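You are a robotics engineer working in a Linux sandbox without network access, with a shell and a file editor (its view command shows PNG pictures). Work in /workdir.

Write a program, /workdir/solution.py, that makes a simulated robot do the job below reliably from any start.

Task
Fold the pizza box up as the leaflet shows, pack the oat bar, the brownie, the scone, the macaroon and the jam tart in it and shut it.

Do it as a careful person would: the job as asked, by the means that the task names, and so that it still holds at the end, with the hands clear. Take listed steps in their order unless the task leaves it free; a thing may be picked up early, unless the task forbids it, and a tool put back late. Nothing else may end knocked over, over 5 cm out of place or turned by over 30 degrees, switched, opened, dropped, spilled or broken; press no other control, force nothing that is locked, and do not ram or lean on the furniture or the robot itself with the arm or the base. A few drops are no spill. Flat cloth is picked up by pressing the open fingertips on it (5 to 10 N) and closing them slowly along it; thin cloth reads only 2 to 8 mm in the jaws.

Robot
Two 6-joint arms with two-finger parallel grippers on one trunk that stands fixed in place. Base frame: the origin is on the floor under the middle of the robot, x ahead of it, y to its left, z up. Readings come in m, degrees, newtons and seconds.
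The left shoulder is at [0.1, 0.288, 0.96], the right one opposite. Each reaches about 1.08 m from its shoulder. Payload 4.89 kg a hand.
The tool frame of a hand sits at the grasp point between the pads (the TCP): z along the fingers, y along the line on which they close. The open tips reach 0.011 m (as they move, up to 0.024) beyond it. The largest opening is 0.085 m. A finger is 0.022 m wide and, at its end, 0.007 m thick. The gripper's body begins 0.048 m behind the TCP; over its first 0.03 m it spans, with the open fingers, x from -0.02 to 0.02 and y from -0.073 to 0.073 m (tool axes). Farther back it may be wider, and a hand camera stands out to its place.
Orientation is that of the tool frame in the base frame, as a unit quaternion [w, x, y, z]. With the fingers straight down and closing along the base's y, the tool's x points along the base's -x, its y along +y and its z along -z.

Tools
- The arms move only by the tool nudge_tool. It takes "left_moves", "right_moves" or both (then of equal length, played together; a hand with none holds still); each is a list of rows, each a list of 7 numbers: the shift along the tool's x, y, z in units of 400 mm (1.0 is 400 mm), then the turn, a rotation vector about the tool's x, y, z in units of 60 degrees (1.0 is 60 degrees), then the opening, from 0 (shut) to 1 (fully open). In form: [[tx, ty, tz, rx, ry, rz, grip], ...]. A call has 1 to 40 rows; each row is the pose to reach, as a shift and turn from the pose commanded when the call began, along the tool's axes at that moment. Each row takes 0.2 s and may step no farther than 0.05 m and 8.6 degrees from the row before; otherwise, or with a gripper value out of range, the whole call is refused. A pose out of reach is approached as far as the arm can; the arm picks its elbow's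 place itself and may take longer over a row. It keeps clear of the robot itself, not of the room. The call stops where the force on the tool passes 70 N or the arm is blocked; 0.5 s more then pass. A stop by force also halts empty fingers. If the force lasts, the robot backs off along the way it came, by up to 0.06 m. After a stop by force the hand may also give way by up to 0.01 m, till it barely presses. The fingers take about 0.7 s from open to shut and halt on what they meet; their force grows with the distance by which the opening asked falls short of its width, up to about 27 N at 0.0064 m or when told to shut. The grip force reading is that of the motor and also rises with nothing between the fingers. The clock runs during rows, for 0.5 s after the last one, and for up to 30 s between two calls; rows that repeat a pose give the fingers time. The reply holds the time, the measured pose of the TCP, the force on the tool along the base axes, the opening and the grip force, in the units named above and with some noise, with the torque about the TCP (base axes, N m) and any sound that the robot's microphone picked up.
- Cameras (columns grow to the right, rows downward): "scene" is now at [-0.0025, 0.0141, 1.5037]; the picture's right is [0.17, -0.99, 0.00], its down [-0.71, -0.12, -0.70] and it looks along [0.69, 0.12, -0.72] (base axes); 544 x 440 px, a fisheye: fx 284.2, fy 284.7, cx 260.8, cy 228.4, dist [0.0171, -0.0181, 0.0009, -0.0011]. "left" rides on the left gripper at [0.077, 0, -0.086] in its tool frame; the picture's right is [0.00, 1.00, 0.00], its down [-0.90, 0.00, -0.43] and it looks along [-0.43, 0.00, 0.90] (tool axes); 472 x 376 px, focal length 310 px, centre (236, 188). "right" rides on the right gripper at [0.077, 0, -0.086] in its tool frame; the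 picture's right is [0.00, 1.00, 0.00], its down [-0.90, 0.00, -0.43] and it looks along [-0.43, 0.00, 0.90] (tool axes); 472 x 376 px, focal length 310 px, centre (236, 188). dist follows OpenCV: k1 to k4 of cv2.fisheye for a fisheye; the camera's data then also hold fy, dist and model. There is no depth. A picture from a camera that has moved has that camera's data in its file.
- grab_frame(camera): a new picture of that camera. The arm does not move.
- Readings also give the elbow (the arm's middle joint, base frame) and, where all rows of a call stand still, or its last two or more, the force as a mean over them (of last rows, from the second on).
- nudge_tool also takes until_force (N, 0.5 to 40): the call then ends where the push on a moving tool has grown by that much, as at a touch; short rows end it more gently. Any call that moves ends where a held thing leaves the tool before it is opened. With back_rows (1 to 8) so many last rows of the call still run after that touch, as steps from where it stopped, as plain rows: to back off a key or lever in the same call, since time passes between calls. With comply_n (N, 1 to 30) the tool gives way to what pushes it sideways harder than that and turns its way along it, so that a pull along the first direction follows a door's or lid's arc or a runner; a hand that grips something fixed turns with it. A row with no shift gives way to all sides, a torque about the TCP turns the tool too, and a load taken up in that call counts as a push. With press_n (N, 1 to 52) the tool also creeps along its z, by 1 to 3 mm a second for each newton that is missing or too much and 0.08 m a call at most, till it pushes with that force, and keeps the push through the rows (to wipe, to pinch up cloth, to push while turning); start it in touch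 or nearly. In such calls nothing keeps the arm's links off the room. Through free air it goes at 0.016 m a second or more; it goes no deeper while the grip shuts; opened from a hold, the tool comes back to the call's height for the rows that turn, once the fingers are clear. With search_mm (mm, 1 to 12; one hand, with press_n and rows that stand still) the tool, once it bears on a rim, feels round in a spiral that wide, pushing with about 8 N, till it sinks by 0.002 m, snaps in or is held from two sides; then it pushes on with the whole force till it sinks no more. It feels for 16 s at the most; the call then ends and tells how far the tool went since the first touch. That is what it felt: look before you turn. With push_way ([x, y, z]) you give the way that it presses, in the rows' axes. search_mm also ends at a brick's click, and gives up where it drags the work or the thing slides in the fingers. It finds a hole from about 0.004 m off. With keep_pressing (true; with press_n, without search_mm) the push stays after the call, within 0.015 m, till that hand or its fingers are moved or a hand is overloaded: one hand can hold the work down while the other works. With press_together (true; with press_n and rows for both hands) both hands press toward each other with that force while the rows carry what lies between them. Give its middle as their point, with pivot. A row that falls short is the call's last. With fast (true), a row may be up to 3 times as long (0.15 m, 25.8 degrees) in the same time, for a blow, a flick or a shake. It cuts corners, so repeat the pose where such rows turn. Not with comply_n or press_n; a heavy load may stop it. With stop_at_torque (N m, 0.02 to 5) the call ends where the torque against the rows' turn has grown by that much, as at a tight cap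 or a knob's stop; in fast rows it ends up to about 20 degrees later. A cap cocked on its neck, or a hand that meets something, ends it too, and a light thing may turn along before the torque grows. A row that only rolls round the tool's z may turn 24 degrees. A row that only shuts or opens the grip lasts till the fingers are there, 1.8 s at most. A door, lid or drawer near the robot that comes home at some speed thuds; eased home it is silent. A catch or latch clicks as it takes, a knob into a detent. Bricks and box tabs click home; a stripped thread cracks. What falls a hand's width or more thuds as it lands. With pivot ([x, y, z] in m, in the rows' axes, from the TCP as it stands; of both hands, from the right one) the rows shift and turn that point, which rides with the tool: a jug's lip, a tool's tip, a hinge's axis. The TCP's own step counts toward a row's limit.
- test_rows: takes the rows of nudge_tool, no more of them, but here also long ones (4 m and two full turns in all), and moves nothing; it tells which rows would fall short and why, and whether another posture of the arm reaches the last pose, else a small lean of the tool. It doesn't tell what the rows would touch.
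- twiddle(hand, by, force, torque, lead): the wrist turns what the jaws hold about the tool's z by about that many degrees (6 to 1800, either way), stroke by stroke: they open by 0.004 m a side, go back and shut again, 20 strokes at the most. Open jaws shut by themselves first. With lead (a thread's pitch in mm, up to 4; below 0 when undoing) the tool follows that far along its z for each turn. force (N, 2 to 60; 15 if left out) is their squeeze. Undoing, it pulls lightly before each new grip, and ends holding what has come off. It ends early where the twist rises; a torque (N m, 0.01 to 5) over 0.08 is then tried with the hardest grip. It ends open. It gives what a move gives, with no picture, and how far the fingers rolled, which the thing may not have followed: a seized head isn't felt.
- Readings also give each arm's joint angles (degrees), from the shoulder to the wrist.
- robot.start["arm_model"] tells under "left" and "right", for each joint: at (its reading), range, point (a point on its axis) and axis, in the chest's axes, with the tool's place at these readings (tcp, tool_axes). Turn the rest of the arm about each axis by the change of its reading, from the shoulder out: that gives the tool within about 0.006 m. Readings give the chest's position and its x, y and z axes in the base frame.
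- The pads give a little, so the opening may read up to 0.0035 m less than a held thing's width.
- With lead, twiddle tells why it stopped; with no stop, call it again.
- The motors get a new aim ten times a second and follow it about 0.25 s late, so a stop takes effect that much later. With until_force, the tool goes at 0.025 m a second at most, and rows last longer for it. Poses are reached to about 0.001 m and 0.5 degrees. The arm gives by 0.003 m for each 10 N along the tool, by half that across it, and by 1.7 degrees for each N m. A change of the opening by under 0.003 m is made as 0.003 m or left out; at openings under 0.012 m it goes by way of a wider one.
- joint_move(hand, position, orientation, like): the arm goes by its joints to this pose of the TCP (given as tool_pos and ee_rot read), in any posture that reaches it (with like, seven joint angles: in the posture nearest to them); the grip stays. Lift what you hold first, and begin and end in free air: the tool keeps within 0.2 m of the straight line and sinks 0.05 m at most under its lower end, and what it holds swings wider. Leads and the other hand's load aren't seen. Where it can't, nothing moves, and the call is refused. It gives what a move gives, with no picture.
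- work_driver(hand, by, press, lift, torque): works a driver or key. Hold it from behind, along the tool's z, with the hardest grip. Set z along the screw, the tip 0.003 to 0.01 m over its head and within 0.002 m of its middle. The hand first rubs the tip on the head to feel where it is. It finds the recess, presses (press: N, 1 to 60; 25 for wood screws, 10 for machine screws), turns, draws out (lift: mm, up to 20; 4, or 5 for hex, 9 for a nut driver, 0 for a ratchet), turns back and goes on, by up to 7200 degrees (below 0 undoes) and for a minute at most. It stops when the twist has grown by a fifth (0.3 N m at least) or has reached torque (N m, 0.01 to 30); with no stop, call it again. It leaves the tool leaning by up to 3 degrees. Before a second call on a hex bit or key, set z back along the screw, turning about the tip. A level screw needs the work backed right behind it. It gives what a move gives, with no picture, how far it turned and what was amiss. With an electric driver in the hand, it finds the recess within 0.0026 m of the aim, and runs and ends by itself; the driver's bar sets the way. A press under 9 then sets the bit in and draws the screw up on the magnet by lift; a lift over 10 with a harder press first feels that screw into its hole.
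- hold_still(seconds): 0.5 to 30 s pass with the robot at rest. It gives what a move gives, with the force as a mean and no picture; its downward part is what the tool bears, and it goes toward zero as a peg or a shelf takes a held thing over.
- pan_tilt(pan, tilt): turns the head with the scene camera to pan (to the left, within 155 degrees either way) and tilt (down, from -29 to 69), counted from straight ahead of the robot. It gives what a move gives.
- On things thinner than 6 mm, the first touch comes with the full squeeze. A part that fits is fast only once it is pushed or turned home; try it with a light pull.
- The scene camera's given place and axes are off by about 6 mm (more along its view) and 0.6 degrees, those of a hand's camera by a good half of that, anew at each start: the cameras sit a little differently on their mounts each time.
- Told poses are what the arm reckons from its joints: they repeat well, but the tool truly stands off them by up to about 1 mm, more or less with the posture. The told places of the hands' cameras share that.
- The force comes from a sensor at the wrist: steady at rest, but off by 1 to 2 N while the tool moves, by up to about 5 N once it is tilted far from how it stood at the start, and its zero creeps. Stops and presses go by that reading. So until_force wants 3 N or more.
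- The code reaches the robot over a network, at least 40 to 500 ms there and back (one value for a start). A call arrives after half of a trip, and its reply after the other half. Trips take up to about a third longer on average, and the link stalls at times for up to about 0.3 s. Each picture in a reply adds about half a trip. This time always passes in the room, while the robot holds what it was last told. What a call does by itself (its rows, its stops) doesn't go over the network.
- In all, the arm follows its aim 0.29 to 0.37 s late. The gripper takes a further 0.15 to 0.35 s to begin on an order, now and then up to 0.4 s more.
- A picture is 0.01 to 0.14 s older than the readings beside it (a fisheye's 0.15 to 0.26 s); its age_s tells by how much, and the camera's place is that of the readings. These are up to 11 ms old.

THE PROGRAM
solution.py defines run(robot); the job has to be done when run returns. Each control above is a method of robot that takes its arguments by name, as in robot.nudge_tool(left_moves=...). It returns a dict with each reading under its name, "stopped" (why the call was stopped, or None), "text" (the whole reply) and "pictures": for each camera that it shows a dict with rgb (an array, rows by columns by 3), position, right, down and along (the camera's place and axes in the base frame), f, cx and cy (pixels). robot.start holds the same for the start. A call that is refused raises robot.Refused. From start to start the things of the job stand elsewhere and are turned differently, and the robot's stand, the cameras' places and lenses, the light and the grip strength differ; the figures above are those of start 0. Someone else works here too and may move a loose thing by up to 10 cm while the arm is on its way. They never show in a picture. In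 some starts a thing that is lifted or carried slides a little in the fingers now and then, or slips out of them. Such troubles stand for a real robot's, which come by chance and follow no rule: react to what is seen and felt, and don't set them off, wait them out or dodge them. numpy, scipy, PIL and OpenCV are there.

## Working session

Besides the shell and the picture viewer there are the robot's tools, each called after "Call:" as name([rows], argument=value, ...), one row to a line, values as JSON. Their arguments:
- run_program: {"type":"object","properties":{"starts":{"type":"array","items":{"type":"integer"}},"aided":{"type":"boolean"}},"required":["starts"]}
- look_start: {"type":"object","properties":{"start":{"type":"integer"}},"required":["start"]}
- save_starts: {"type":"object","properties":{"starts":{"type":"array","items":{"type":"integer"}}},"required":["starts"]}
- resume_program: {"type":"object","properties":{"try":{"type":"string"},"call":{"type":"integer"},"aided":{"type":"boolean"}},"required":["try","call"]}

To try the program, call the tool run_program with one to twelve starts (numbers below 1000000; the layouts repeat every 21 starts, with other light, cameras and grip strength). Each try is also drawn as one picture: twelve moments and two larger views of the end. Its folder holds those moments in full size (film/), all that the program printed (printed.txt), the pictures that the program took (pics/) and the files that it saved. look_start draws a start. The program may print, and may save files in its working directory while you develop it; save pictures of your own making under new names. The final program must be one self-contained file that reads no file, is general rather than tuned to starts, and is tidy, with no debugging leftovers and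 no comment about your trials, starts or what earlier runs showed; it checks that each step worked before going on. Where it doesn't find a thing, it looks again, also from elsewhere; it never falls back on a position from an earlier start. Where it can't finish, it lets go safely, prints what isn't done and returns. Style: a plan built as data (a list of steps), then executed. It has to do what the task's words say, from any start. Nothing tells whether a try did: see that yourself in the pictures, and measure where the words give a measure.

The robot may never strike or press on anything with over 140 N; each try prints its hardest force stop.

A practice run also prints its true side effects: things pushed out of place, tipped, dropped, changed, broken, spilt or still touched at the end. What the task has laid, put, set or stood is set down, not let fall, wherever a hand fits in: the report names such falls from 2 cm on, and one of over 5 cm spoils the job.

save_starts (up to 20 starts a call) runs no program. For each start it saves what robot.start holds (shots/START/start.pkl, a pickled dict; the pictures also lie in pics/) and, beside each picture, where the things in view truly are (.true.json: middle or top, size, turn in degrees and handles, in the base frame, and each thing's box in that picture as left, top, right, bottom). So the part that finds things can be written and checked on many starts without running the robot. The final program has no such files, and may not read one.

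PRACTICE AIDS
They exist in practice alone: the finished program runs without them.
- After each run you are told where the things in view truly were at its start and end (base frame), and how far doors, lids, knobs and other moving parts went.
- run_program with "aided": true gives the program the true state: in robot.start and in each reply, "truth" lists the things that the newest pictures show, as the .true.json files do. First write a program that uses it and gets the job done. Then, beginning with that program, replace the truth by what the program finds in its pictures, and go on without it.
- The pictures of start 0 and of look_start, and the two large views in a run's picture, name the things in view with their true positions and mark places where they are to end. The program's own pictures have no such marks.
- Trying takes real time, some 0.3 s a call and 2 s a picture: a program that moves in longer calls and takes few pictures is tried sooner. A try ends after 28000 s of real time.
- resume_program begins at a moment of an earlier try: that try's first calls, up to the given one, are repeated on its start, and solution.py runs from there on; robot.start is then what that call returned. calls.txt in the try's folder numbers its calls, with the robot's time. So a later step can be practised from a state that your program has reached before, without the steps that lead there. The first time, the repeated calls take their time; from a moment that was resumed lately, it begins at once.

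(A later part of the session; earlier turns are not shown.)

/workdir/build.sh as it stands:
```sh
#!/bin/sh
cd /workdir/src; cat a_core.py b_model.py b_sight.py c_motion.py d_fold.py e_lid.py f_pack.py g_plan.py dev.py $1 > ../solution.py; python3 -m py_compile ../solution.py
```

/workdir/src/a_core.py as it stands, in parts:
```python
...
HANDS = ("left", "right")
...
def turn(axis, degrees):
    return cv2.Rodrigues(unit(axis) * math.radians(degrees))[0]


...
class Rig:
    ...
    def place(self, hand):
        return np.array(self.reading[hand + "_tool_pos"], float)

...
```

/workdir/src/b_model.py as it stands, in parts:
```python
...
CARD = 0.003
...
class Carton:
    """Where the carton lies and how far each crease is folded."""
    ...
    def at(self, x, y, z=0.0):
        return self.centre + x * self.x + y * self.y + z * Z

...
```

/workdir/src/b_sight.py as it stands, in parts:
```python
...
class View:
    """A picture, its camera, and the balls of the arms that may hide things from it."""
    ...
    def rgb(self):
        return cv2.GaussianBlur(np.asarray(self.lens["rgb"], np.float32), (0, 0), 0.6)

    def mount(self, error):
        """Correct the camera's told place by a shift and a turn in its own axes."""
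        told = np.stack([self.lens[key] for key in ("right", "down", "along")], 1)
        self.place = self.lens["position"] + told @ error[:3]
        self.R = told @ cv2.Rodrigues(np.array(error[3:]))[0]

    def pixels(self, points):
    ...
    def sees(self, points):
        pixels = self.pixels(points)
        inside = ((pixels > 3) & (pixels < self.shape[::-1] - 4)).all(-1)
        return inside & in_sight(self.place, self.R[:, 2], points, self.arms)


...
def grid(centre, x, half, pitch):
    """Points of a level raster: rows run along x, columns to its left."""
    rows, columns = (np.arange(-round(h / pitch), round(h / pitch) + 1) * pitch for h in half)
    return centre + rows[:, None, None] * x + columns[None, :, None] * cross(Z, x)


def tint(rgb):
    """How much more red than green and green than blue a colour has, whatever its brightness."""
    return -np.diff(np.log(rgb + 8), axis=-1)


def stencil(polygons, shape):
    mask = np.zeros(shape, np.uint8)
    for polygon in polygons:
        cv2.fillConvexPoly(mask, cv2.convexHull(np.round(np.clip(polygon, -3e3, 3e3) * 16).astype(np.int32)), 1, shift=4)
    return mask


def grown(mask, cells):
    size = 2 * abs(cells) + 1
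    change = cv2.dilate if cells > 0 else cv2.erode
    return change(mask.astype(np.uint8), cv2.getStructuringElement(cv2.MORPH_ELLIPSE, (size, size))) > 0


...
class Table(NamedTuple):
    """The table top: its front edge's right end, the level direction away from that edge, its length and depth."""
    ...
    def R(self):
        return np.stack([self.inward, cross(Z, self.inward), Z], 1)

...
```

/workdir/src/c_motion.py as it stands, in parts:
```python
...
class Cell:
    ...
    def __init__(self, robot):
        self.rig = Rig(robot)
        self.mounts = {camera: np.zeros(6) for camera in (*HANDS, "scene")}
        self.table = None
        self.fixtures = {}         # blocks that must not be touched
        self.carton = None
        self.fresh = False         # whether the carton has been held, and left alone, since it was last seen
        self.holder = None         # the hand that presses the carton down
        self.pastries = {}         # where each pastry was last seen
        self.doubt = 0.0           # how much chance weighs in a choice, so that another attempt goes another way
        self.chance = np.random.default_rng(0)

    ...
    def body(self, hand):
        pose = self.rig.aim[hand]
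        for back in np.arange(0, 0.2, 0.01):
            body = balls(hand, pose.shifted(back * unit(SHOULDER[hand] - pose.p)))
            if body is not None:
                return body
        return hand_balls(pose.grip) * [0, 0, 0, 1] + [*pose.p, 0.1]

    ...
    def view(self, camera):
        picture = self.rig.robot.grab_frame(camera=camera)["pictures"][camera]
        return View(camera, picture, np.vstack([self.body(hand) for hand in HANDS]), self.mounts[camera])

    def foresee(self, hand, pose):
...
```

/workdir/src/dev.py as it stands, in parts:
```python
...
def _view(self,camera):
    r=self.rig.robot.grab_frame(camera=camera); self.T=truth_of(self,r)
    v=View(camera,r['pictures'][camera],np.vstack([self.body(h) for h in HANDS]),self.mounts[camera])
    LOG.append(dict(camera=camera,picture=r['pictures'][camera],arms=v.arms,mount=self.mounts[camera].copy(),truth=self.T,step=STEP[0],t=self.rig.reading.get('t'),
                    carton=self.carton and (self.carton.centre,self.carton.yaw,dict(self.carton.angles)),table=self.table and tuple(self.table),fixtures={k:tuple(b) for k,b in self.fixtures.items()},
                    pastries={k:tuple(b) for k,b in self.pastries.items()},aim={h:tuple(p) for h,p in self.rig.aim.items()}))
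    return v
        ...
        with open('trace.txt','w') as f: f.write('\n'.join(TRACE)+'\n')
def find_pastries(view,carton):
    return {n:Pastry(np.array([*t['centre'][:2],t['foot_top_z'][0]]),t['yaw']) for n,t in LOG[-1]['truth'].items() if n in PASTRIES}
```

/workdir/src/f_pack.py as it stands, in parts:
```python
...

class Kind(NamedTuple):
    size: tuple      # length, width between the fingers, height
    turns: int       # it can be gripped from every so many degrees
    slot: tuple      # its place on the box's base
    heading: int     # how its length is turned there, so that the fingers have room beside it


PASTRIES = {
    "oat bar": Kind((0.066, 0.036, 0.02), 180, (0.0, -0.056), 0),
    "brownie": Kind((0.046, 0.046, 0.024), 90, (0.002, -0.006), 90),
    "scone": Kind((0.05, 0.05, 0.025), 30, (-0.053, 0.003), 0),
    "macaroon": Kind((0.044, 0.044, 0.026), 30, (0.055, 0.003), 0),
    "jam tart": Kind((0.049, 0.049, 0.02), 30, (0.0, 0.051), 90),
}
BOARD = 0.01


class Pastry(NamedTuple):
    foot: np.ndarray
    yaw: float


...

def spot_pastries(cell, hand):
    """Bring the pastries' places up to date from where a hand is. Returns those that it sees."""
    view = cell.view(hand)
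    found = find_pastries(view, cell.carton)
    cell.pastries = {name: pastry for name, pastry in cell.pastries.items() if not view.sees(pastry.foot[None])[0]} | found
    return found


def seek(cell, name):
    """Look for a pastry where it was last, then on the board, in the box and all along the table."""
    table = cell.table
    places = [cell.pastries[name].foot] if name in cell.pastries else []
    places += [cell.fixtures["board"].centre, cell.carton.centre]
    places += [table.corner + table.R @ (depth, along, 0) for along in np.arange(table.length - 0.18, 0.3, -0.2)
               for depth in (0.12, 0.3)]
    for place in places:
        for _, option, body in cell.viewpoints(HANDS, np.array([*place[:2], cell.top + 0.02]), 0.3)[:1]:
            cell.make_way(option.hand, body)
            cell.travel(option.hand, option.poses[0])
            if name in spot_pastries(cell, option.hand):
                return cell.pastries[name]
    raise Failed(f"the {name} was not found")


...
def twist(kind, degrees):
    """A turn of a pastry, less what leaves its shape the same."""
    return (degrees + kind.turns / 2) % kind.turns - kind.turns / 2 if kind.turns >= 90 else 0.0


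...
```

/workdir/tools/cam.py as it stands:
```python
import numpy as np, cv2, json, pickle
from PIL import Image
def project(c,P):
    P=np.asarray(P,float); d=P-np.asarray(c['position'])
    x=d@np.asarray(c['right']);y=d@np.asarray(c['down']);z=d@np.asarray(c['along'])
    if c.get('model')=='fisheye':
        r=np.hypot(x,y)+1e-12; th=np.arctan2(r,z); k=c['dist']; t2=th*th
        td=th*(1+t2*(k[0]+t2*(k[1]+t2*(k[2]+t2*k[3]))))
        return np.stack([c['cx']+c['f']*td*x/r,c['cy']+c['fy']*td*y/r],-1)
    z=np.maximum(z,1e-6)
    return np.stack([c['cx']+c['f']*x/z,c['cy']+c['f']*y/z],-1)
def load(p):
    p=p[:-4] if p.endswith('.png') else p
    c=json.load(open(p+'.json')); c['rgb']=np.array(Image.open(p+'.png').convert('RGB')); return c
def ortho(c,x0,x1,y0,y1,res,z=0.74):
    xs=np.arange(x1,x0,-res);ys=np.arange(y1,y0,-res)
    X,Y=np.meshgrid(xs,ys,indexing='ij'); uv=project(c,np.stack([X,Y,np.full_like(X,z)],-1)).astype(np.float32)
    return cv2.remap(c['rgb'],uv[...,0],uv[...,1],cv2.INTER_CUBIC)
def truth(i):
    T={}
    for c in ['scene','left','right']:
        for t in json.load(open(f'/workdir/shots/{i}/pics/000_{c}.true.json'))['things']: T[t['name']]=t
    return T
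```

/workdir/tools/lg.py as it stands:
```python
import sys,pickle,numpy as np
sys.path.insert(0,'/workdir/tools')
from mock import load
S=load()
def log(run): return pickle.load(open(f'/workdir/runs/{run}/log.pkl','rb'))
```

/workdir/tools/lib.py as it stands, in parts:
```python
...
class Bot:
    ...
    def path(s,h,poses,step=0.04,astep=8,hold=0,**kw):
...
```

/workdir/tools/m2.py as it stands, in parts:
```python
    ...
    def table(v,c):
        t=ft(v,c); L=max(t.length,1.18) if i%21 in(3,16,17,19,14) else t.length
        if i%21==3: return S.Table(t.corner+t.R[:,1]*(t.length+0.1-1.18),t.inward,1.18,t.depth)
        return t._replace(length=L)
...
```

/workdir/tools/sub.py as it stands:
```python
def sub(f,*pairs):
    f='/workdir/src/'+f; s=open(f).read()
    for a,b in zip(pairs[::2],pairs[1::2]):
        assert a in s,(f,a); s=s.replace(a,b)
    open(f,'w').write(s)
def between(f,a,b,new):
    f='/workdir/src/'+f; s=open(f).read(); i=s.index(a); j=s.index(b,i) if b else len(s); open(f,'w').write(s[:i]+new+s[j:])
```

```bash
cd /workdir && cut -c1-200 runs/045_start20/trace.txt | head -24; sed -i "s/            if h:\$/            if h and name!='test_rows':/" src/dev.py; python3 tools/resume.py 042_start20 'shut' '' src/exp.py; sed -i "s/^RESUME=pickle.loads\(.*\)$/RESUME=pickle.loads\1; RESUME['step']='calib'/" solution.py
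```

```text
== shut the lid
506 1401.2 right travel<look<shut_lid n13  p[0.6025, -0.284, 0.9516] F[-0.6, 0.3, 0.3] w0.0851 g0.1 oF[1.0, 0.0, -0.0]  
507  grab_frame _view<look<shut_lid
     true {'wt': 86, 'iw': 93, 'bw': 37, 'flap': 90, 'ns': 89, 'nwg': 85, 'nbe': 91, 'fbe': 90}
     look 0 right ok moved [-0.5 -1.1] err [-0.2 -1.1] 0.7 {'bw': 37}
508 1406.7 left travel<swing_lid<shut_lid n17  p[0.7451, -0.2135, 0.8649] F[0.9, -0.6, -0.5] w0.0 g35.3 oF[-1.0, 0.0, 0.0]  
509  grab_frame _view<glance<swing_lid<shut_lid
     true {'fw': 89, 'fs': 89}
510 1408.8 left swing_lid<shut_lid n3  p[0.7473, -0.2118, 0.8203] F[-0.3, -0.5, -0.3] w0.0 g35.1 oF[-1.0, 0.0, 0.0]  
511 1411.5 left press<swing_lid<shut_lid n8 {'press_n': 22, 'keep_pressing': True} p[0.749, -0.2111, 0.813] F[-2.7, 2.7, 21.8] w0.0 g34.9 oF[-1.0, 0.0, 0.0]  
512 1419.0 right swing_lid<shut_lid n30  p[0.504, -0.4689, 0.7957] F[-2.4, 1.7, -0.4] w0.0 g35.0 oF[-2.0, 3.0, 22.0]  
513 1420.8 right swing_lid<shut_lid n4  p[0.5325, -0.4409, 0.7942] F[-2.8, 1.4, -0.4] w0.0 g35.1 oF[-1.0, 2.0, 22.0]  
514 1429.8 right swing_lid<shut_lid n40  p[0.6403, -0.3312, 0.8417] F[-3.2, -1.1, 1.7] w0.0 g33.6 oF[-0.0, 2.0, 21.0]  
515 1432.1 right swing_lid<shut_lid n7  p[0.6443, -0.3272, 0.8276] F[-2.7, -1.3, 2.9] w0.0 g34.8 oF[-0.0, 2.0, 21.0]  
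516 1434.7 left swing_lid<shut_lid n8  p[0.7825, -0.1757, 0.8501] F[0.5, -0.3, -0.1] w0.0 g35.3 oF[-3.0, -1.0, 2.0]  
517 1436.5 right swing_lid<shut_lid n4  p[0.6448, -0.3267, 0.8193] F[-1.3, 1.0, 4.0] w0.0 g34.4 oF[0.0, -1.0, -0.0]  
518 1446.4 hold_still wait<swing_lid<shut_lid
519 1448.1 right swing_lid<shut_lid n4  p[0.6452, -0.3268, 0.8785] F[-1.9, 0.9, -0.1] w0.0 g34.9 oF[0.0, -1.0, -0.0]  
520 1450.6 left travel<look<shut_lid n5  p[0.7094, -0.169, 0.9215] F[0.8, -0.3, -0.6] w0.0851 g0.1 oF[-2.0, 1.0, -0.0]  
521  grab_frame _view<look<shut_lid
     true {'bw': 90, 'lid': 90, 'nwg': 88, 'fwg': 88}
     look 2 left ok moved [1.7 1.1] err [ 1.1 -0.1] 0.3 {'lid': 91}
== calib
522 1455.6 left park<calib n17  p[0.3269, 0.1512, 1.2385] F[0.7, -0.2, 0.1] w0.0851 g0.1 oF[-2.0, 1.0, 0.0]  
try 042_start20 call 505
```

Call:
resume_program(try="042_start20", call=505)

```text
start 20: the program ran to its end; ended at 1458 s after 72 calls; force stops 0; side effects: none; picture: runs/046_start20/film.png
truly, at the start (base frame, m): pizza box middle [0.631, -0.38, 0.741], turned 142.0 degrees; oat bar middle [0.858, -0.182, 0.76], turned 149.0 degrees; pizza box inside top [0.63, -0.381, 0.743], turned 142.0 degrees; brownie middle [0.947, -0.228, 0.762], turned 69.0 degrees; scone middle [0.862, -0.091, 0.763], turned 83.0 degrees; macaroon middle [0.942, -0.128, 0.763], turned -27.0 degrees; jam tart middle [1.019, -0.17, 0.76], turned -27.0 degrees; leaflet middle [0.752, -0.639, 0.888], turned -135.0 degrees; pizza box left back ear middle [0.648, -0.547, 0.741], turned to 0.0 degrees (shut 90.0, open 0.0); pizza box left side middle [0.723, -0.452, 0.741], turned to 0.0 degrees (shut 90.0, open 0.0); pizza box back wall middle [0.556, -0.475, 0.741],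 turned to -0.0 degrees (shut 90.0, open 0.0); pizza box left lid wing middle [0.565, -0.636, 0.741], turned to 0.0 degrees (shut 90.0, open 0.0); pizza box lid middle [0.484, -0.567, 0.741], turned to 0.0 degrees (shut 90.0, open 0.0); pizza box left front ear middle [0.798, -0.355, 0.741], turned to -0.0 degrees (shut 90.0, open 0.0); pizza box right back ear middle [0.464, -0.403, 0.741], turned to 0.0 degrees (shut 90.0, open 0.0); pizza box right side middle [0.539, -0.308, 0.741], turned to 0.0 degrees (shut 90.0, open 0.0)
truly, at the end (base frame, m): pizza box middle [0.678, -0.291, 0.741], turned 135.0 degrees; oat bar middle [0.639, -0.331, 0.753], turned 136.0 degrees; pizza box inside top [0.676, -0.292, 0.743], turned 135.0 degrees; brownie middle [0.677, -0.296, 0.755], turned 135.0 degrees; scone middle [0.642, -0.254, 0.756], turned 76.0 degrees; macaroon middle [0.719, -0.328, 0.756], turned -45.0 degrees; jam tart middle [0.715, -0.251, 0.753], turned 14.0 degrees; pizza box right side middle [0.612, -0.226, 0.767], turned to 89.1 degrees (shut 90.0, open 0.0); pizza box right back ear middle [0.567, -0.311, 0.767], turned to 90.8 degrees (shut 90.0, open 0.0); pizza box wall top middle [0.744, -0.225, 0.792], turned to 86.0 degrees (shut 90.0, open 0.0); pizza box right lid wing middle [0.473, -0.371, 0.844], turned to 85.4 degrees (shut 90.0, open 0.0); pizza box inner wall middle [0.741, -0.227, 0.767], turned to 93.1 degrees (shut 90.0, open 0.0); pizza box lid flap middle [0.486, -0.483, 0.897], turned to 90.0 degrees (shut 90.0, open 0.0)
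truly, parts that move: pizza box left back ear turns from 90 (shut) to 0 (open) degrees: 0 at the start, 0 to 90.3 on the way, 90.3 at the end; pizza box left side turns from 90 (shut) to 0 (open) degrees: 0 at the start, 0 to 89.1 on the way, 89.1 at the end; pizza box back wall turns from 90 (shut) to 0 (open) degrees: -0 at the start, -0 to 37.1 on the way, 37.1 at the end; pizza box left lid wing turns from 90 (shut) to 0 (open) degrees: 0 at the start, 0 to 0 on the way, 0 at the end; pizza box lid turns from 90 (shut) to 0 (open) degrees: 0 at the start, -0.7 to 0 on the way, -0.7 at the end; pizza box left front ear turns from 90 (shut) to 0 (open) degrees: -0 at the start, -0 to -0 on the way, -0 at the end; pizza box right back ear turns from 90 (shut) to 0 (open) degrees: 0 at the start, 0 to 90.8 on the way, 90.8 at the end; pizza box right side turns from 90 (shut) to 0 (open) degrees: 0 at the start, 0 to 89.1 on the way, 89.1 at the end
T1397 c505 calib
[(-50, 20, 20), (-40, 20, 19), (-35, 20, 11), (-30, 17, 20), (-30, 19, 16), (-27, 13, 17), (-27, 19, 20), (-26, 8, 20), (-26, 14, 20), (-26, 20, 17), (-25, 15, 17), (-24, 19, 10), (-21, 19, 20), (-20, 20, 14), (-19, 12, 10), (-18, 14, 19), (-17, 11, 14), (-16, 4, 15), (-14, 14, 18), (-14, 48, 36), (-11, 19, 49), (-10, 48, 49), (-9, 19, 48), (-8, 48, 45), (-7, 19, 17), (-6, 14, 49), (-6, 17, 47), (-6, 19, 22), (-6, 19, 49), (-6, 21, 45), (-5, 23, 47), (-5, 48, 48), (-4, 4, 10), (-4, 19, 22), (-4, 19, 45), (-4, 19, 48), (-4, 22, 10), (-4, 22, 49), (-3, 17, 22), (-3, 22, 39), (-3, 48, 48), (-2, 14, 47), (-1, 14, 45), (-1, 19, 49), (-1, 48, 47), (0, 22, 48), (0, 48, 49), (1, 14, 49), (1, 21, 48), (1, 48, 45), (1, 48, 49), (3, 19, 45), (3, 48, 22), (4, 19, 45), (10, 47, 31), (14, 48, 48)]
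The box is folded, packed and shut.
```

```bash
cd /workdir && cat > tools/pdata.py <<'E'
import sys,glob,json,pickle,os; sys.path.insert(0,'/workdir/tools')
from lg import *
from cam import load as cload
def views(shots=True):
    for f in sorted(glob.glob('/workdir/runs/*/log.pkl')):
        run=f.split('/')[-2]
        if int(run[:3])<34: continue
        for k,e in enumerate(pickle.load(open(f,'rb'))):
            if e['camera']!='scene' and any(n in e['truth'] for n in S.PASTRIES) and e['carton']:
                yield f'{run}:{k}',S.View(e['camera'],e['picture'],e['arms'],e['mount']),e['truth'],e
E
cat > /tmp/c1.py <<'E'
import sys; sys.path.insert(0,'/workdir/tools')
from pdata import *
import collections
Z=np.array([0,0,1.]); rows=collections.defaultdict(list)
for tag,v,T,e in views():
    c=S.Carton(*e['carton']); tb=S.Table(*e['table'])
    pts=S.grid(tb.corner+tb.R@(tb.depth/2,tb.length/2,0),tb.inward,(0.2,0.55),0.006); rgb=v.at(v.pixels(pts)); seen=v.sees(pts)
    if seen.sum()<100: continue
    r=rgb[seen]; w=r[r[:,2]>=np.percentile(r[:,2],90)]; white=np.median(w,0)
    key=tag.split(':')[0][4:]+v.name[0]
    rows['white',key].append([*S.tint(white),np.log(white[1])])
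    for n,k in S.PASTRIES.items():
        if n not in T: continue
        p=np.array([*T[n]['centre'][:2],T[n]['foot_top_z'][1]-0.003]); g=S.grid(p,S.X,(0.009,0.009),0.0015)
        if not v.sees(g).all() or np.linalg.norm(p-v.place)>0.45 or T[n]['foot_top_z'][0]>0.755: continue
        col=np.median(v.at(v.pixels(g)).reshape(-1,3),0); rows[n,key].append([*(S.tint(col)-S.tint(white)),np.log((col[1]+8)/(white[1]+8))])
    for n,p in (('board',e['fixtures']['board'][0]*[1,1,0]+0.75*Z),('card',c.centre)):
        g=S.grid(p,S.X,(0.075,0.075),0.005); s=v.sees(g)
        if s.mean()>0.9: col=np.median(v.at(v.pixels(g))[s],0); rows[n,key].append([*(S.tint(col)-S.tint(white)),np.log((col[1]+8)/(white[1]+8))])
for k in sorted(rows):
    a=np.array(rows[k])
    if len(a)>2: print(k,len(a),np.median(a,0).round(2),np.percentile(a,[5,95],axis=0).T.round(2).tolist())
E
python3 /tmp/c1.py
```

```text
('board', 'start0l') 3 [ 0.25  0.14 -1.01] [[0.23, 0.25], [0.14, 0.15], [-1.01, -0.99]]
('board', 'start10l') 4 [ 0.25  0.17 -1.04] [[0.22, 0.3], [0.13, 0.2], [-1.25, -0.87]]
('board', 'start20r') 6 [ 0.26  0.15 -1.21] [[0.23, 0.31], [0.14, 0.22], [-1.33, -0.84]]
('board', 'start31l') 7 [ 0.24  0.16 -1.13] [[0.2, 0.27], [0.13, 0.26], [-1.3, -0.9]]
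('brownie', 'start0l') 3 [ 0.22  0.06 -1.49] [[0.22, 0.22], [0.05, 0.06], [-1.5, -1.49]]
('brownie', 'start10l') 9 [ 0.18  0.05 -1.2 ] [[0.12, 0.22], [0.03, 0.08], [-1.45, -1.04]]
('brownie', 'start20l') 8 [ 0.17  0.05 -1.17] [[0.16, 0.5], [0.03, 0.06], [-1.21, -1.01]]
('brownie', 'start20r') 20 [ 0.19  0.04 -1.22] [[0.12, 0.25], [0.01, 0.1], [-1.52, -0.88]]
('brownie', 'start31l') 11 [ 0.21  0.05 -1.42] [[0.14, 0.22], [0.03, 0.06], [-1.47, -1.19]]
('card', 'start0l') 20 [ 0.18  0.26 -0.52] [[0.17, 0.19], [0.25, 0.28], [-0.54, -0.38]]
('card', 'start0r') 8 [ 0.19  0.26 -0.65] [[0.17, 0.2], [0.25, 0.26], [-0.83, -0.34]]
('card', 'start10l') 24 [ 0.18  0.27 -0.54] [[0.16, 0.2], [0.26, 0.3], [-0.7, -0.19]]
('card', 'start10r') 15 [ 0.19  0.27 -0.53] [[0.17, 0.21], [0.26, 0.3], [-0.83, -0.35]]
('card', 'start20l') 23 [ 0.18  0.26 -0.45] [[0.16, 0.28], [0.16, 0.31], [-1.12, -0.29]]
('card', 'start20r') 38 [ 0.2   0.26 -0.58] [[0.16, 0.26], [0.24, 0.33], [-0.98, -0.35]]
('card', 'start31l') 3 [ 0.18  0.26 -0.52] [[0.17, 0.19], [0.23, 0.26], [-0.53, -0.43]]
('card', 'start31r') 3 [ 0.16  0.25 -0.35] [[0.16, 0.17], [0.25, 0.25], [-0.4, -0.31]]
('jam tart', 'start0l') 3 [ 1.1  -0.11 -1.71] [[1.1, 1.11], [-0.11, -0.11], [-1.71, -1.7]]
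('jam tart', 'start20l') 8 [ 0.77 -0.02 -1.41] [[0.39, 1.05], [-0.08, 0.18], [-1.6, -0.69]]
('jam tart', 'start20r') 16 [ 0.87 -0.04 -1.52] [[0.23, 0.95], [-0.06, 0.26], [-1.71, -0.74]]
('jam tart', 'start31l') 11 [ 0.65 -0.04 -1.27] [[0.44, 0.98], [-0.07, -0.02], [-1.81, -1.0]]
('macaroon', 'start0l') 4 [ 0.14  0.27 -0.06] [[0.14, 0.14], [0.26, 0.28], [-0.06, -0.04]]
('macaroon', 'start10l') 5 [ 0.13  0.26 -0.04] [[0.13, 0.19], [0.25, 0.3], [-0.39, -0.02]]
('macaroon', 'start20l') 8 [ 0.14  0.27 -0.03] [[0.12, 0.18], [0.26, 0.29], [-0.24, 0.0]]
('macaroon', 'start20r') 20 [ 0.14  0.28 -0.18] [[0.11, 0.21], [0.26, 0.31], [-0.41, -0.01]]
('macaroon', 'start31l') 9 [ 0.14  0.26 -0.08] [[0.09, 0.18], [0.25, 0.3], [-0.5, -0.04]]
('oat bar', 'start0l') 9 [ 0.32  0.47 -0.31] [[0.31, 0.39], [0.46, 0.58], [-0.73, -0.31]]
('oat bar', 'start10l') 10 [ 0.34  0.53 -0.53] [[0.2, 0.37], [0.19, 0.58], [-1.15, -0.34]]
('oat bar', 'start20l') 5 [ 0.33  0.54 -0.33] [[0.23, 0.35], [0.35, 0.59], [-0.38, -0.31]]
('oat bar', 'start20r') 25 [ 0.36  0.52 -0.53] [[0.31, 0.41], [0.4, 0.7], [-0.86, -0.4]]
('oat bar', 'start31l') 13 [ 0.37  0.56 -0.61] [[0.35, 0.4], [0.49, 0.69], [-0.91, -0.42]]
('scone', 'start0l') 4 [ 0.3   0.32 -0.33] [[0.3, 0.31], [0.32, 0.34], [-0.33, -0.32]]
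('scone', 'start10l') 5 [ 0.3   0.35 -0.34] [[0.3, 0.36], [0.34, 0.37], [-0.7, -0.31]]
('scone', 'start20l') 8 [ 0.34  0.34 -0.58] [[0.24, 0.36], [0.31, 0.35], [-0.66, -0.36]]
('scone', 'start20r') 20 [ 0.34  0.32 -0.57] [[0.29, 0.36], [0.29, 0.39], [-0.67, -0.29]]
('scone', 'start31l') 7 [ 0.3   0.28 -0.39] [[0.27, 0.33], [0.28, 0.33], [-0.68, -0.26]]
('white', 'start0l') 37 [-0.02 -0.03  5.2 ] [[-0.02, -0.01], [-0.03, -0.03], [5.12, 5.25]]
('white', 'start0r') 21 [-0.09 -0.07  5.24] [[-0.09, -0.08], [-0.07, -0.07], [5.13, 5.31]]
('white', 'start10l') 57 [0.06 0.1  5.2 ] [[0.06, 0.08], [0.1, 0.11], [5.02, 5.28]]
('white', 'start10r') 36 [0.07 0.08 5.05] [[0.07, 0.08], [0.08, 0.08], [4.97, 5.1]]
('white', 'start20l') 45 [0.   0.   5.29] [[0.0, 0.01], [0.0, 0.0], [5.2, 5.44]]
('white', 'start20r') 85 [-0.    0.01  5.38] [[-0.01, 0.0], [0.01, 0.02], [5.26, 5.47]]
('white', 'start31l') 18 [-0.02 -0.    5.42] [[-0.03, -0.01], [-0.01, 0.0], [5.32, 5.53]]
('white', 'start31r') 3 [-0.01 -0.01  5.38] [[-0.01, -0.01], [-0.01, -0.01], [5.29, 5.4]]
```

```bash
cd /workdir && python3 - <<'E'
import sys; sys.path.insert(0,'tools')
from sub import *
between('f_pack.py','class Kind(','class Pastry(','''class Kind(NamedTuple):
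    size: tuple      # length, width, height
    turns: int       # it looks the same every so many degrees
    profile: tuple   # its outline's size at some heights, both as shares
    colour: tuple    # tint and log of brightness, against white
    slot: tuple      # its place on the box's base
    heading: int     # how its length is turned there, so that the fingers have room beside it


PASTRIES = {
    "oat bar": Kind((0.066, 0.036, 0.02), 180, ((0, 0.98), (0.95, 0.98)), (0.35, 0.53, -0.5), (0.0, -0.056), 0),
    "brownie": Kind((0.046, 0.046, 0.024), 90, ((0, 0.98), (0.95, 0.98)), (0.18, 0.05, -1.25), (0.002, -0.006), 90),
    "scone": Kind((0.05, 0.05, 0.025), 30, ((0.1, 0.98), (0.75, 0.98), (1, 0.6)), (0.32, 0.33, -0.45), (-0.053, 0.003), 0),
    "macaroon": Kind((0.044, 0.044, 0.026), 30, ((0.15, 1), (0.55, 0.85), (0.9, 0.5)), (0.14, 0.27, -0.1), (0.055, 0.003), 0),
    "jam tart": Kind((0.049, 0.049, 0.02), 30, ((0, 0.8), (0.95, 1)), (0.8, -0.02, -1.45), (0.0, 0.051), 90),
}
BOARD = 0.01
BOARD_COLOUR = (0.25, 0.16, -1.1)


''')
between('f_pack.py','def spot_pastries(','def seek(','''def likeness(shades, colour):
    spread = (0.05 + 0.3 * max(colour[0] - 0.3, 0), 0.05 + 0.1 * abs(colour[1] - 0.2), 0.4)
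    return 1 / (1 + (((shades - colour) / spread) ** 2).sum(-1) / 2)


def silhouette(view, kind, pastry):
    """Pixels all round a pastry's outline in a view, and the normals there."""
    bearings = np.radians(np.arange(0, 360, 15) if kind.turns < 90 else np.arange(45, 360, 90))
    corners = np.c_[np.cos(bearings), np.sin(bearings), 0 * bearings] * kind.size / (2 if kind.turns < 90 else math.sqrt(2))
    points = np.vstack([corners * size + height * kind.size[2] * Z for height, size in kind.profile])
    hull = cv2.convexHull(view.pixels(pastry.foot + points @ turn(Z, pastry.yaw).T).astype(np.float32))[:, 0]
    sides = np.roll(hull, -1, 0) - hull
    lengths = np.linalg.norm(sides, axis=1)
    stations = np.arange(0.5, 60) / 60 * lengths.sum()
    k = np.searchsorted(lengths.cumsum(), stations)
    along = sides[k] / lengths[k, None]
    return hull[k] + along * (stations - lengths.cumsum()[k] + lengths[k])[:, None], along @ [[0, -1], [1, 0]]


def fit_pastry(view, white, kind, foot):
    """The place near a guess where a pastry's outline lies on edges of the picture, and the share of it that does."""
    best = (-1.0, Pastry(foot, 0.0))
    for pitch, reach, yaws in ((0.002, 0.012, np.arange(0, kind.turns, 6)), (0.0005, 0.002, np.arange(-4, 5))):
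        guess, best = best[1], (-1.0, None)
        feet = grid(guess.foot, X, (reach, reach), pitch).reshape(-1, 3)
        shifts = view.pixels(feet) - view.pixels(guess.foot)
        span = max(1.5, 0.0016 * view.lens["f"] / np.linalg.norm(view.place - foot))
        for yaw in guess.yaw + (yaws if kind.turns >= 90 else np.zeros(1)):
            pixels, normals = silhouette(view, kind, Pastry(guess.foot, yaw))
            inside, outside = (shade(view.at(pixels + s * span * normals + shifts[:, None]), white) for s in (-1, 1))
            step = np.linalg.norm((inside - outside) / (0.12, 0.12, 0.4), axis=-1)
            scores = (step / np.hypot(step, 1)).mean(1)
            if scores.max() > best[0]:
                best = (scores.max(), Pastry(feet[scores.argmax()], yaw))
    return best


def find_pastries(view, white, table, carton):
    """The pastries that a view shows: patches of their colour, each with its outline round it."""
    pitch, top = 0.003, table.corner[2]
    points = grid(table.corner + table.R @ (table.depth / 2, table.length / 2, 0.028), table.inward,
                  (table.depth / 2 + 0.02, table.length / 2), pitch)
    seen = view.sees(points) & (np.linalg.norm(points - view.place, axis=-1) < 0.42)
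    shades = shade(cv2.blur(view.at(view.pixels(points)), (3, 3)), white)
    radius = np.linalg.norm(grid(np.zeros(3), X, (0.045, 0.045), pitch), axis=-1)
    core, ring = (mask / mask.sum() for mask in (radius < 0.014, (radius > 0.034) & (radius < 0.045)))
    on_board = cv2.filter2D(1.0 * (likeness(shades, BOARD_COLOUR) > 0.35), -1, ring)
    whole, found = grown(seen, -6), {}
    for name, kind in PASTRIES.items():
        like = likeness(shades, kind.colour)
        scores, rated = cv2.filter2D(like, -1, core - 0.7 * ring) * whole, []
        while len(rated) < 3 and scores.max() > 0.2:
            k = np.unravel_index(scores.argmax(), scores.shape)
            boxed = (np.abs((points[k] - carton.centre) @ np.stack([carton.x, carton.y], 1)) < 0.095).all()
            floor = top + (CARD if boxed else BOARD if on_board[k] > 0.2 else 0)
            ray = points[k] - view.place
            foot = view.place + ray * (floor + 0.8 * kind.size[2] - view.place[2]) / ray[2]
            edges, pastry = fit_pastry(view, white, kind, np.array([*foot[:2], floor]))
            rated.append((edges + 0.5 * scores[k], edges, pastry))
            scores[np.linalg.norm(points - points[k], axis=-1) < 0.03] = 0
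        if rated:
            found[name] = max(rated, key=lambda entry: entry[0])
    return found


def spot_pastries(cell, hand):
    """Bring the pastries' places up to date from where a hand is. Returns those that it sees."""
    view = cell.view(hand)
    found = find_pastries(view, np.median(cell.whites[hand], 0), cell.table, cell.carton)
    cell.pastries = {name: pastry for name, pastry in cell.pastries.items() if not view.sees(pastry.foot[None])[0]} | found
    return found


''')
sub('b_sight.py','def stencil(','''def shade(rgb, white):
    """A colour's tint and the log of its brightness, both against white."""
    return np.concatenate([tint(rgb) - tint(white), np.log((rgb[..., 1:2] + 8) / (white[1] + 8))], -1)


def stencil(''','''    def mount(self, error):''','''    def white(self):
        """The colour of what is palest in the picture."""
        rgb = self.rgb[::4, ::4].reshape(-1, 3)
        return np.median(rgb[rgb[:, 2] >= np.percentile(rgb[:, 2], 90)], 0)

    def mount(self, error):''')
sub('c_motion.py','''        return View(camera, picture, np.vstack([self.body(hand) for hand in HANDS]), self.mounts[camera])
''','''        view = View(camera, picture, np.vstack([self.body(hand) for hand in HANDS]), self.mounts[camera])
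        self.whites[camera].append(view.white())
        return view
''','''        self.table = None
''','''        self.whites = {camera: [] for camera in self.mounts}
        self.table = None
''')
sub('dev.py',"    LOG.append(dict(","    self.whites[camera].append(v.white())\n    LOG.append(dict(")
between('dev.py','def find_pastries',None,'')
E
./build.sh; cat > tools/p1.py <<'E'
import sys; sys.path.insert(0,'/workdir/tools')
from pdata import *
import collections,time
W=collections.defaultdict(list); V=[x for x in views() if len(sys.argv)<2 or any(x[0].startswith(a) for a in sys.argv[1:])]
for tag,v,T,e in V: W[tag.split(':')[0],v.name].append(v.white())
out=[]; t0=time.time()
for tag,v,T,e in V:
    c=S.Carton(*e['carton']); tb=S.Table(*e['table']); F=S.find_pastries(v,np.median(W[tag.split(':')[0],v.name],0),tb,c)
    for n,k in S.PASTRIES.items():
        t=T.get(n); p=t and np.array([*t['centre'][:2],t['foot_top_z'][0]])
        vis=bool(t) and p[2]<0.756 and np.linalg.norm(p-v.place)<0.4 and v.sees(S.grid(p+[0,0,0.015],S.X,(0.025,0.025),0.025)).all()
        if n in F:
            tot,ed,pa=F[n]; err=(pa.foot-p)*1000 if t else np.full(3,999.); out.append((tag,n,vis,tot,ed,err,S.twist(k,pa.yaw-t['yaw']) if t else 0,e['step'],t and p[2]>0.756))
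        elif vis: out.append((tag,n,vis,0,0,np.full(3,np.nan),0,e['step'],False))
pickle.dump(out,open('/tmp/p1.pkl','wb')); print(len(V),'views',round((time.time()-t0)/len(V),2),'s each')
for n in S.PASTRIES:
    R=[r for r in out if r[1]==n and not r[8]]; d=lambda r:np.hypot(*r[5][:2])
    good=[r for r in R if d(r)<15 and r[2]]; part=[r for r in R if d(r)<15 and not r[2]]; bad=[r for r in R if d(r)>=15]; miss=[r for r in R if r[2] and not d(r)<15]
    q=lambda a,ps=(0,10,50,90,100):np.percentile(a,ps).round(2).tolist() if len(a) else []
    print(n,'good',len(good),'tot',q([r[3] for r in good]),'edge',q([r[4] for r in good]),'err',q([d(r) for r in good],(50,90,100)),'yaw',q([abs(r[6]) for r in good],(50,90,100)),'z>3',sum(abs(r[5][2])>3 for r in good))
    print('    partial',len(part),q([d(r) for r in part],(50,90,100)),'false',len(bad),[(r[0][2:],round(r[3],2),round(r[4],2)) for r in sorted(bad,key=lambda r:-r[3])[:4]],'miss',len(miss),[(r[0][2:],r[7][:4]) for r in miss[:8]])
E
python3 tools/p1.py
```

```text
305 views 0.16 s each
oat bar good 50 tot [0.88, 1.06, 1.19, 1.3, 1.34] edge [0.66, 0.81, 0.87, 0.93, 0.94] err [1.37, 2.48, 7.52] yaw [0.5, 1.0, 2.0] z>3 0
    partial 6 [8.01, 10.42, 10.72] false 22 [('3_start31:12', np.float64(1.02), np.float64(0.82)), ('3_start31:13', np.float64(1.01), np.float64(0.81)), ('2_start20:74', np.float64(0.92), np.float64(0.73)), ('5_start20:1', np.float64(0.91), np.float64(0.69))] miss 3 [('3_start31:12', 'grip'), ('3_start31:13', 'grip'), ('5_start20:2', 'shut')]
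brownie good 44 tot [0.78, 0.89, 1.06, 1.14, 1.2] edge [0.52, 0.61, 0.69, 0.78, 0.84] err [5.11, 10.37, 13.75] yaw [1.0, 8.4, 23.0] z>3 2
    partial 3 [2.91, 6.8, 7.78] false 64 [('2_start20:90', np.float64(0.93), np.float64(0.72)), ('4_start0:52', np.float64(0.93), np.float64(0.73)), ('2_start10:44', np.float64(0.88), np.float64(0.61)), ('3_start31:14', np.float64(0.84), np.float64(0.58))] miss 5 [('2_start10:44', 'pack'), ('3_start31:13', 'grip'), ('3_start31:14', 'grip'), ('3_start31:17', 'grip'), ('5_start20:2', 'shut')]
scone good 39 tot [1.08, 1.1, 1.16, 1.23, 1.29] edge [0.75, 0.77, 0.85, 0.91, 0.92] err [1.25, 2.27, 2.65] yaw [0.0, 0.0, 0.0] z>3 0
    partial 4 [1.27, 1.35, 1.35] false 114 [('2_start20:45', np.float64(1.08), np.float64(0.75)), ('2_start20:56', np.float64(0.91), np.float64(0.64)), ('2_start10:68', np.float64(0.89), np.float64(0.67)), ('2_start20:49', np.float64(0.81), np.float64(0.59))] miss 1 [('5_start20:2', 'shut')]
macaroon good 34 tot [0.93, 0.98, 1.09, 1.25, 1.25] edge [0.66, 0.72, 0.79, 0.86, 0.87] err [2.66, 5.04, 5.87] yaw [0.0, 0.0, 0.0] z>3 0
    partial 13 [4.14, 7.32, 7.53] false 252 [('2_start20:59', np.float64(1.17), np.float64(0.78)), ('2_start20:45', np.float64(0.99), np.float64(0.75)), ('4_start20:5', np.float64(0.9), np.float64(0.6)), ('2_start20:5', np.float64(0.89), np.float64(0.61))] miss 3 [('2_start20:59', 'pack'), ('3_start31:14', 'grip'), ('5_start20:2', 'shut')]
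jam tart good 28 tot [0.79, 1.1, 1.21, 1.28, 1.33] edge [0.59, 0.89, 0.91, 0.94, 0.94] err [0.9, 1.74, 10.09] yaw [0.0, 0.0, 0.0] z>3 1
    partial 8 [0.8, 4.61, 7.62] false 5 [('4_start20:1', np.float64(0.85), np.float64(0.64)), ('5_start20:1', np.float64(0.83), np.float64(0.64)), ('2_start20:83', np.float64(0.79), np.float64(0.64)), ('5_start20:2', np.float64(0.79), np.float64(0.61))] miss 6 [('2_start10:50', 'pack'), ('2_start20:83', 'shut'), ('2_start20:90', 'shut'), ('4_start20:1', 'shut'), ('5_start20:1', 'shut'), ('5_start20:2', 'shut')]
```

```bash
cd /workdir && cat > tools/p2.py <<'E'
"""p2.py tag/name ...: crops with true (green) and found (red) outlines"""
import sys; sys.path.insert(0,'/workdir/tools')
from pdata import *
import collections,cv2
from PIL import Image,ImageDraw
V={x[0]:x for x in views()}; W=collections.defaultdict(list)
for tag,v,T,e in V.values(): W[tag.split(':')[0],v.name].append(v.white())
ims=[]
for a in sys.argv[1:]:
    tag,n=a.split('/'); tag=[t for t in V if t.endswith(tag)][0]; n=[k for k in S.PASTRIES if k.startswith(n)][0]; _,v,T,e=V[tag]; k=S.PASTRIES[n]
    F=S.find_pastries(v,np.median(W[tag.split(':')[0],v.name],0),S.Table(*e['table']),S.Carton(*e['carton']),*([] ))
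    f=F.get(n); f=f[-1] if f and not isinstance(f,S.Pastry) else f
    t=T.get(n); tp=t and S.Pastry(np.array([*t['centre'][:2],t['foot_top_z'][0]]),t['yaw'])
    c=v.pixels((f or tp).foot+[0,0,0.012]); h=0.06*310/np.linalg.norm((f or tp).foot-v.place); s=150/h
    im=Image.fromarray(np.asarray(v.lens['rgb'],np.uint8)).transform((300,300),Image.EXTENT,(c[0]-h+.5,c[1]-h+.5,c[0]+h+.5,c[1]+h+.5),Image.BICUBIC); d=ImageDraw.Draw(im)
    for p,col in ((tp,(0,255,0)),(f,(255,0,0))):
        if p:
            for q in (S.silhouette(v,k,p)[0]-c+h)*s: d.ellipse([q[0]-1,q[1]-1,q[0]+1,q[1]+1],fill=col)
    d.text((2,2),a,fill=(255,255,0)); ims.append(im)
Wd=Image.new('RGB',(1500,300*((len(ims)+4)//5)))
for i,im in enumerate(ims): Wd.paste(im,(300*(i%5),300*(i//5)))
Wd.save('/workdir/view/a.png')
E
python3 tools/p2.py 2_start10:43/bro 2_start10:50/bro 2_start10:51/bro 3_start31:13/bro 2_start20:90/bro 3_start31:12/oat 2_start20:45/sco 2_start20:59/mac 2_start10:57/mac 3_start31:14/mac 3_start31:18/mac 3_start31:21/jam 2_start10:50/jam 2_start10:58/sco 2_start10:44/oat
```

```text
(no output)
```

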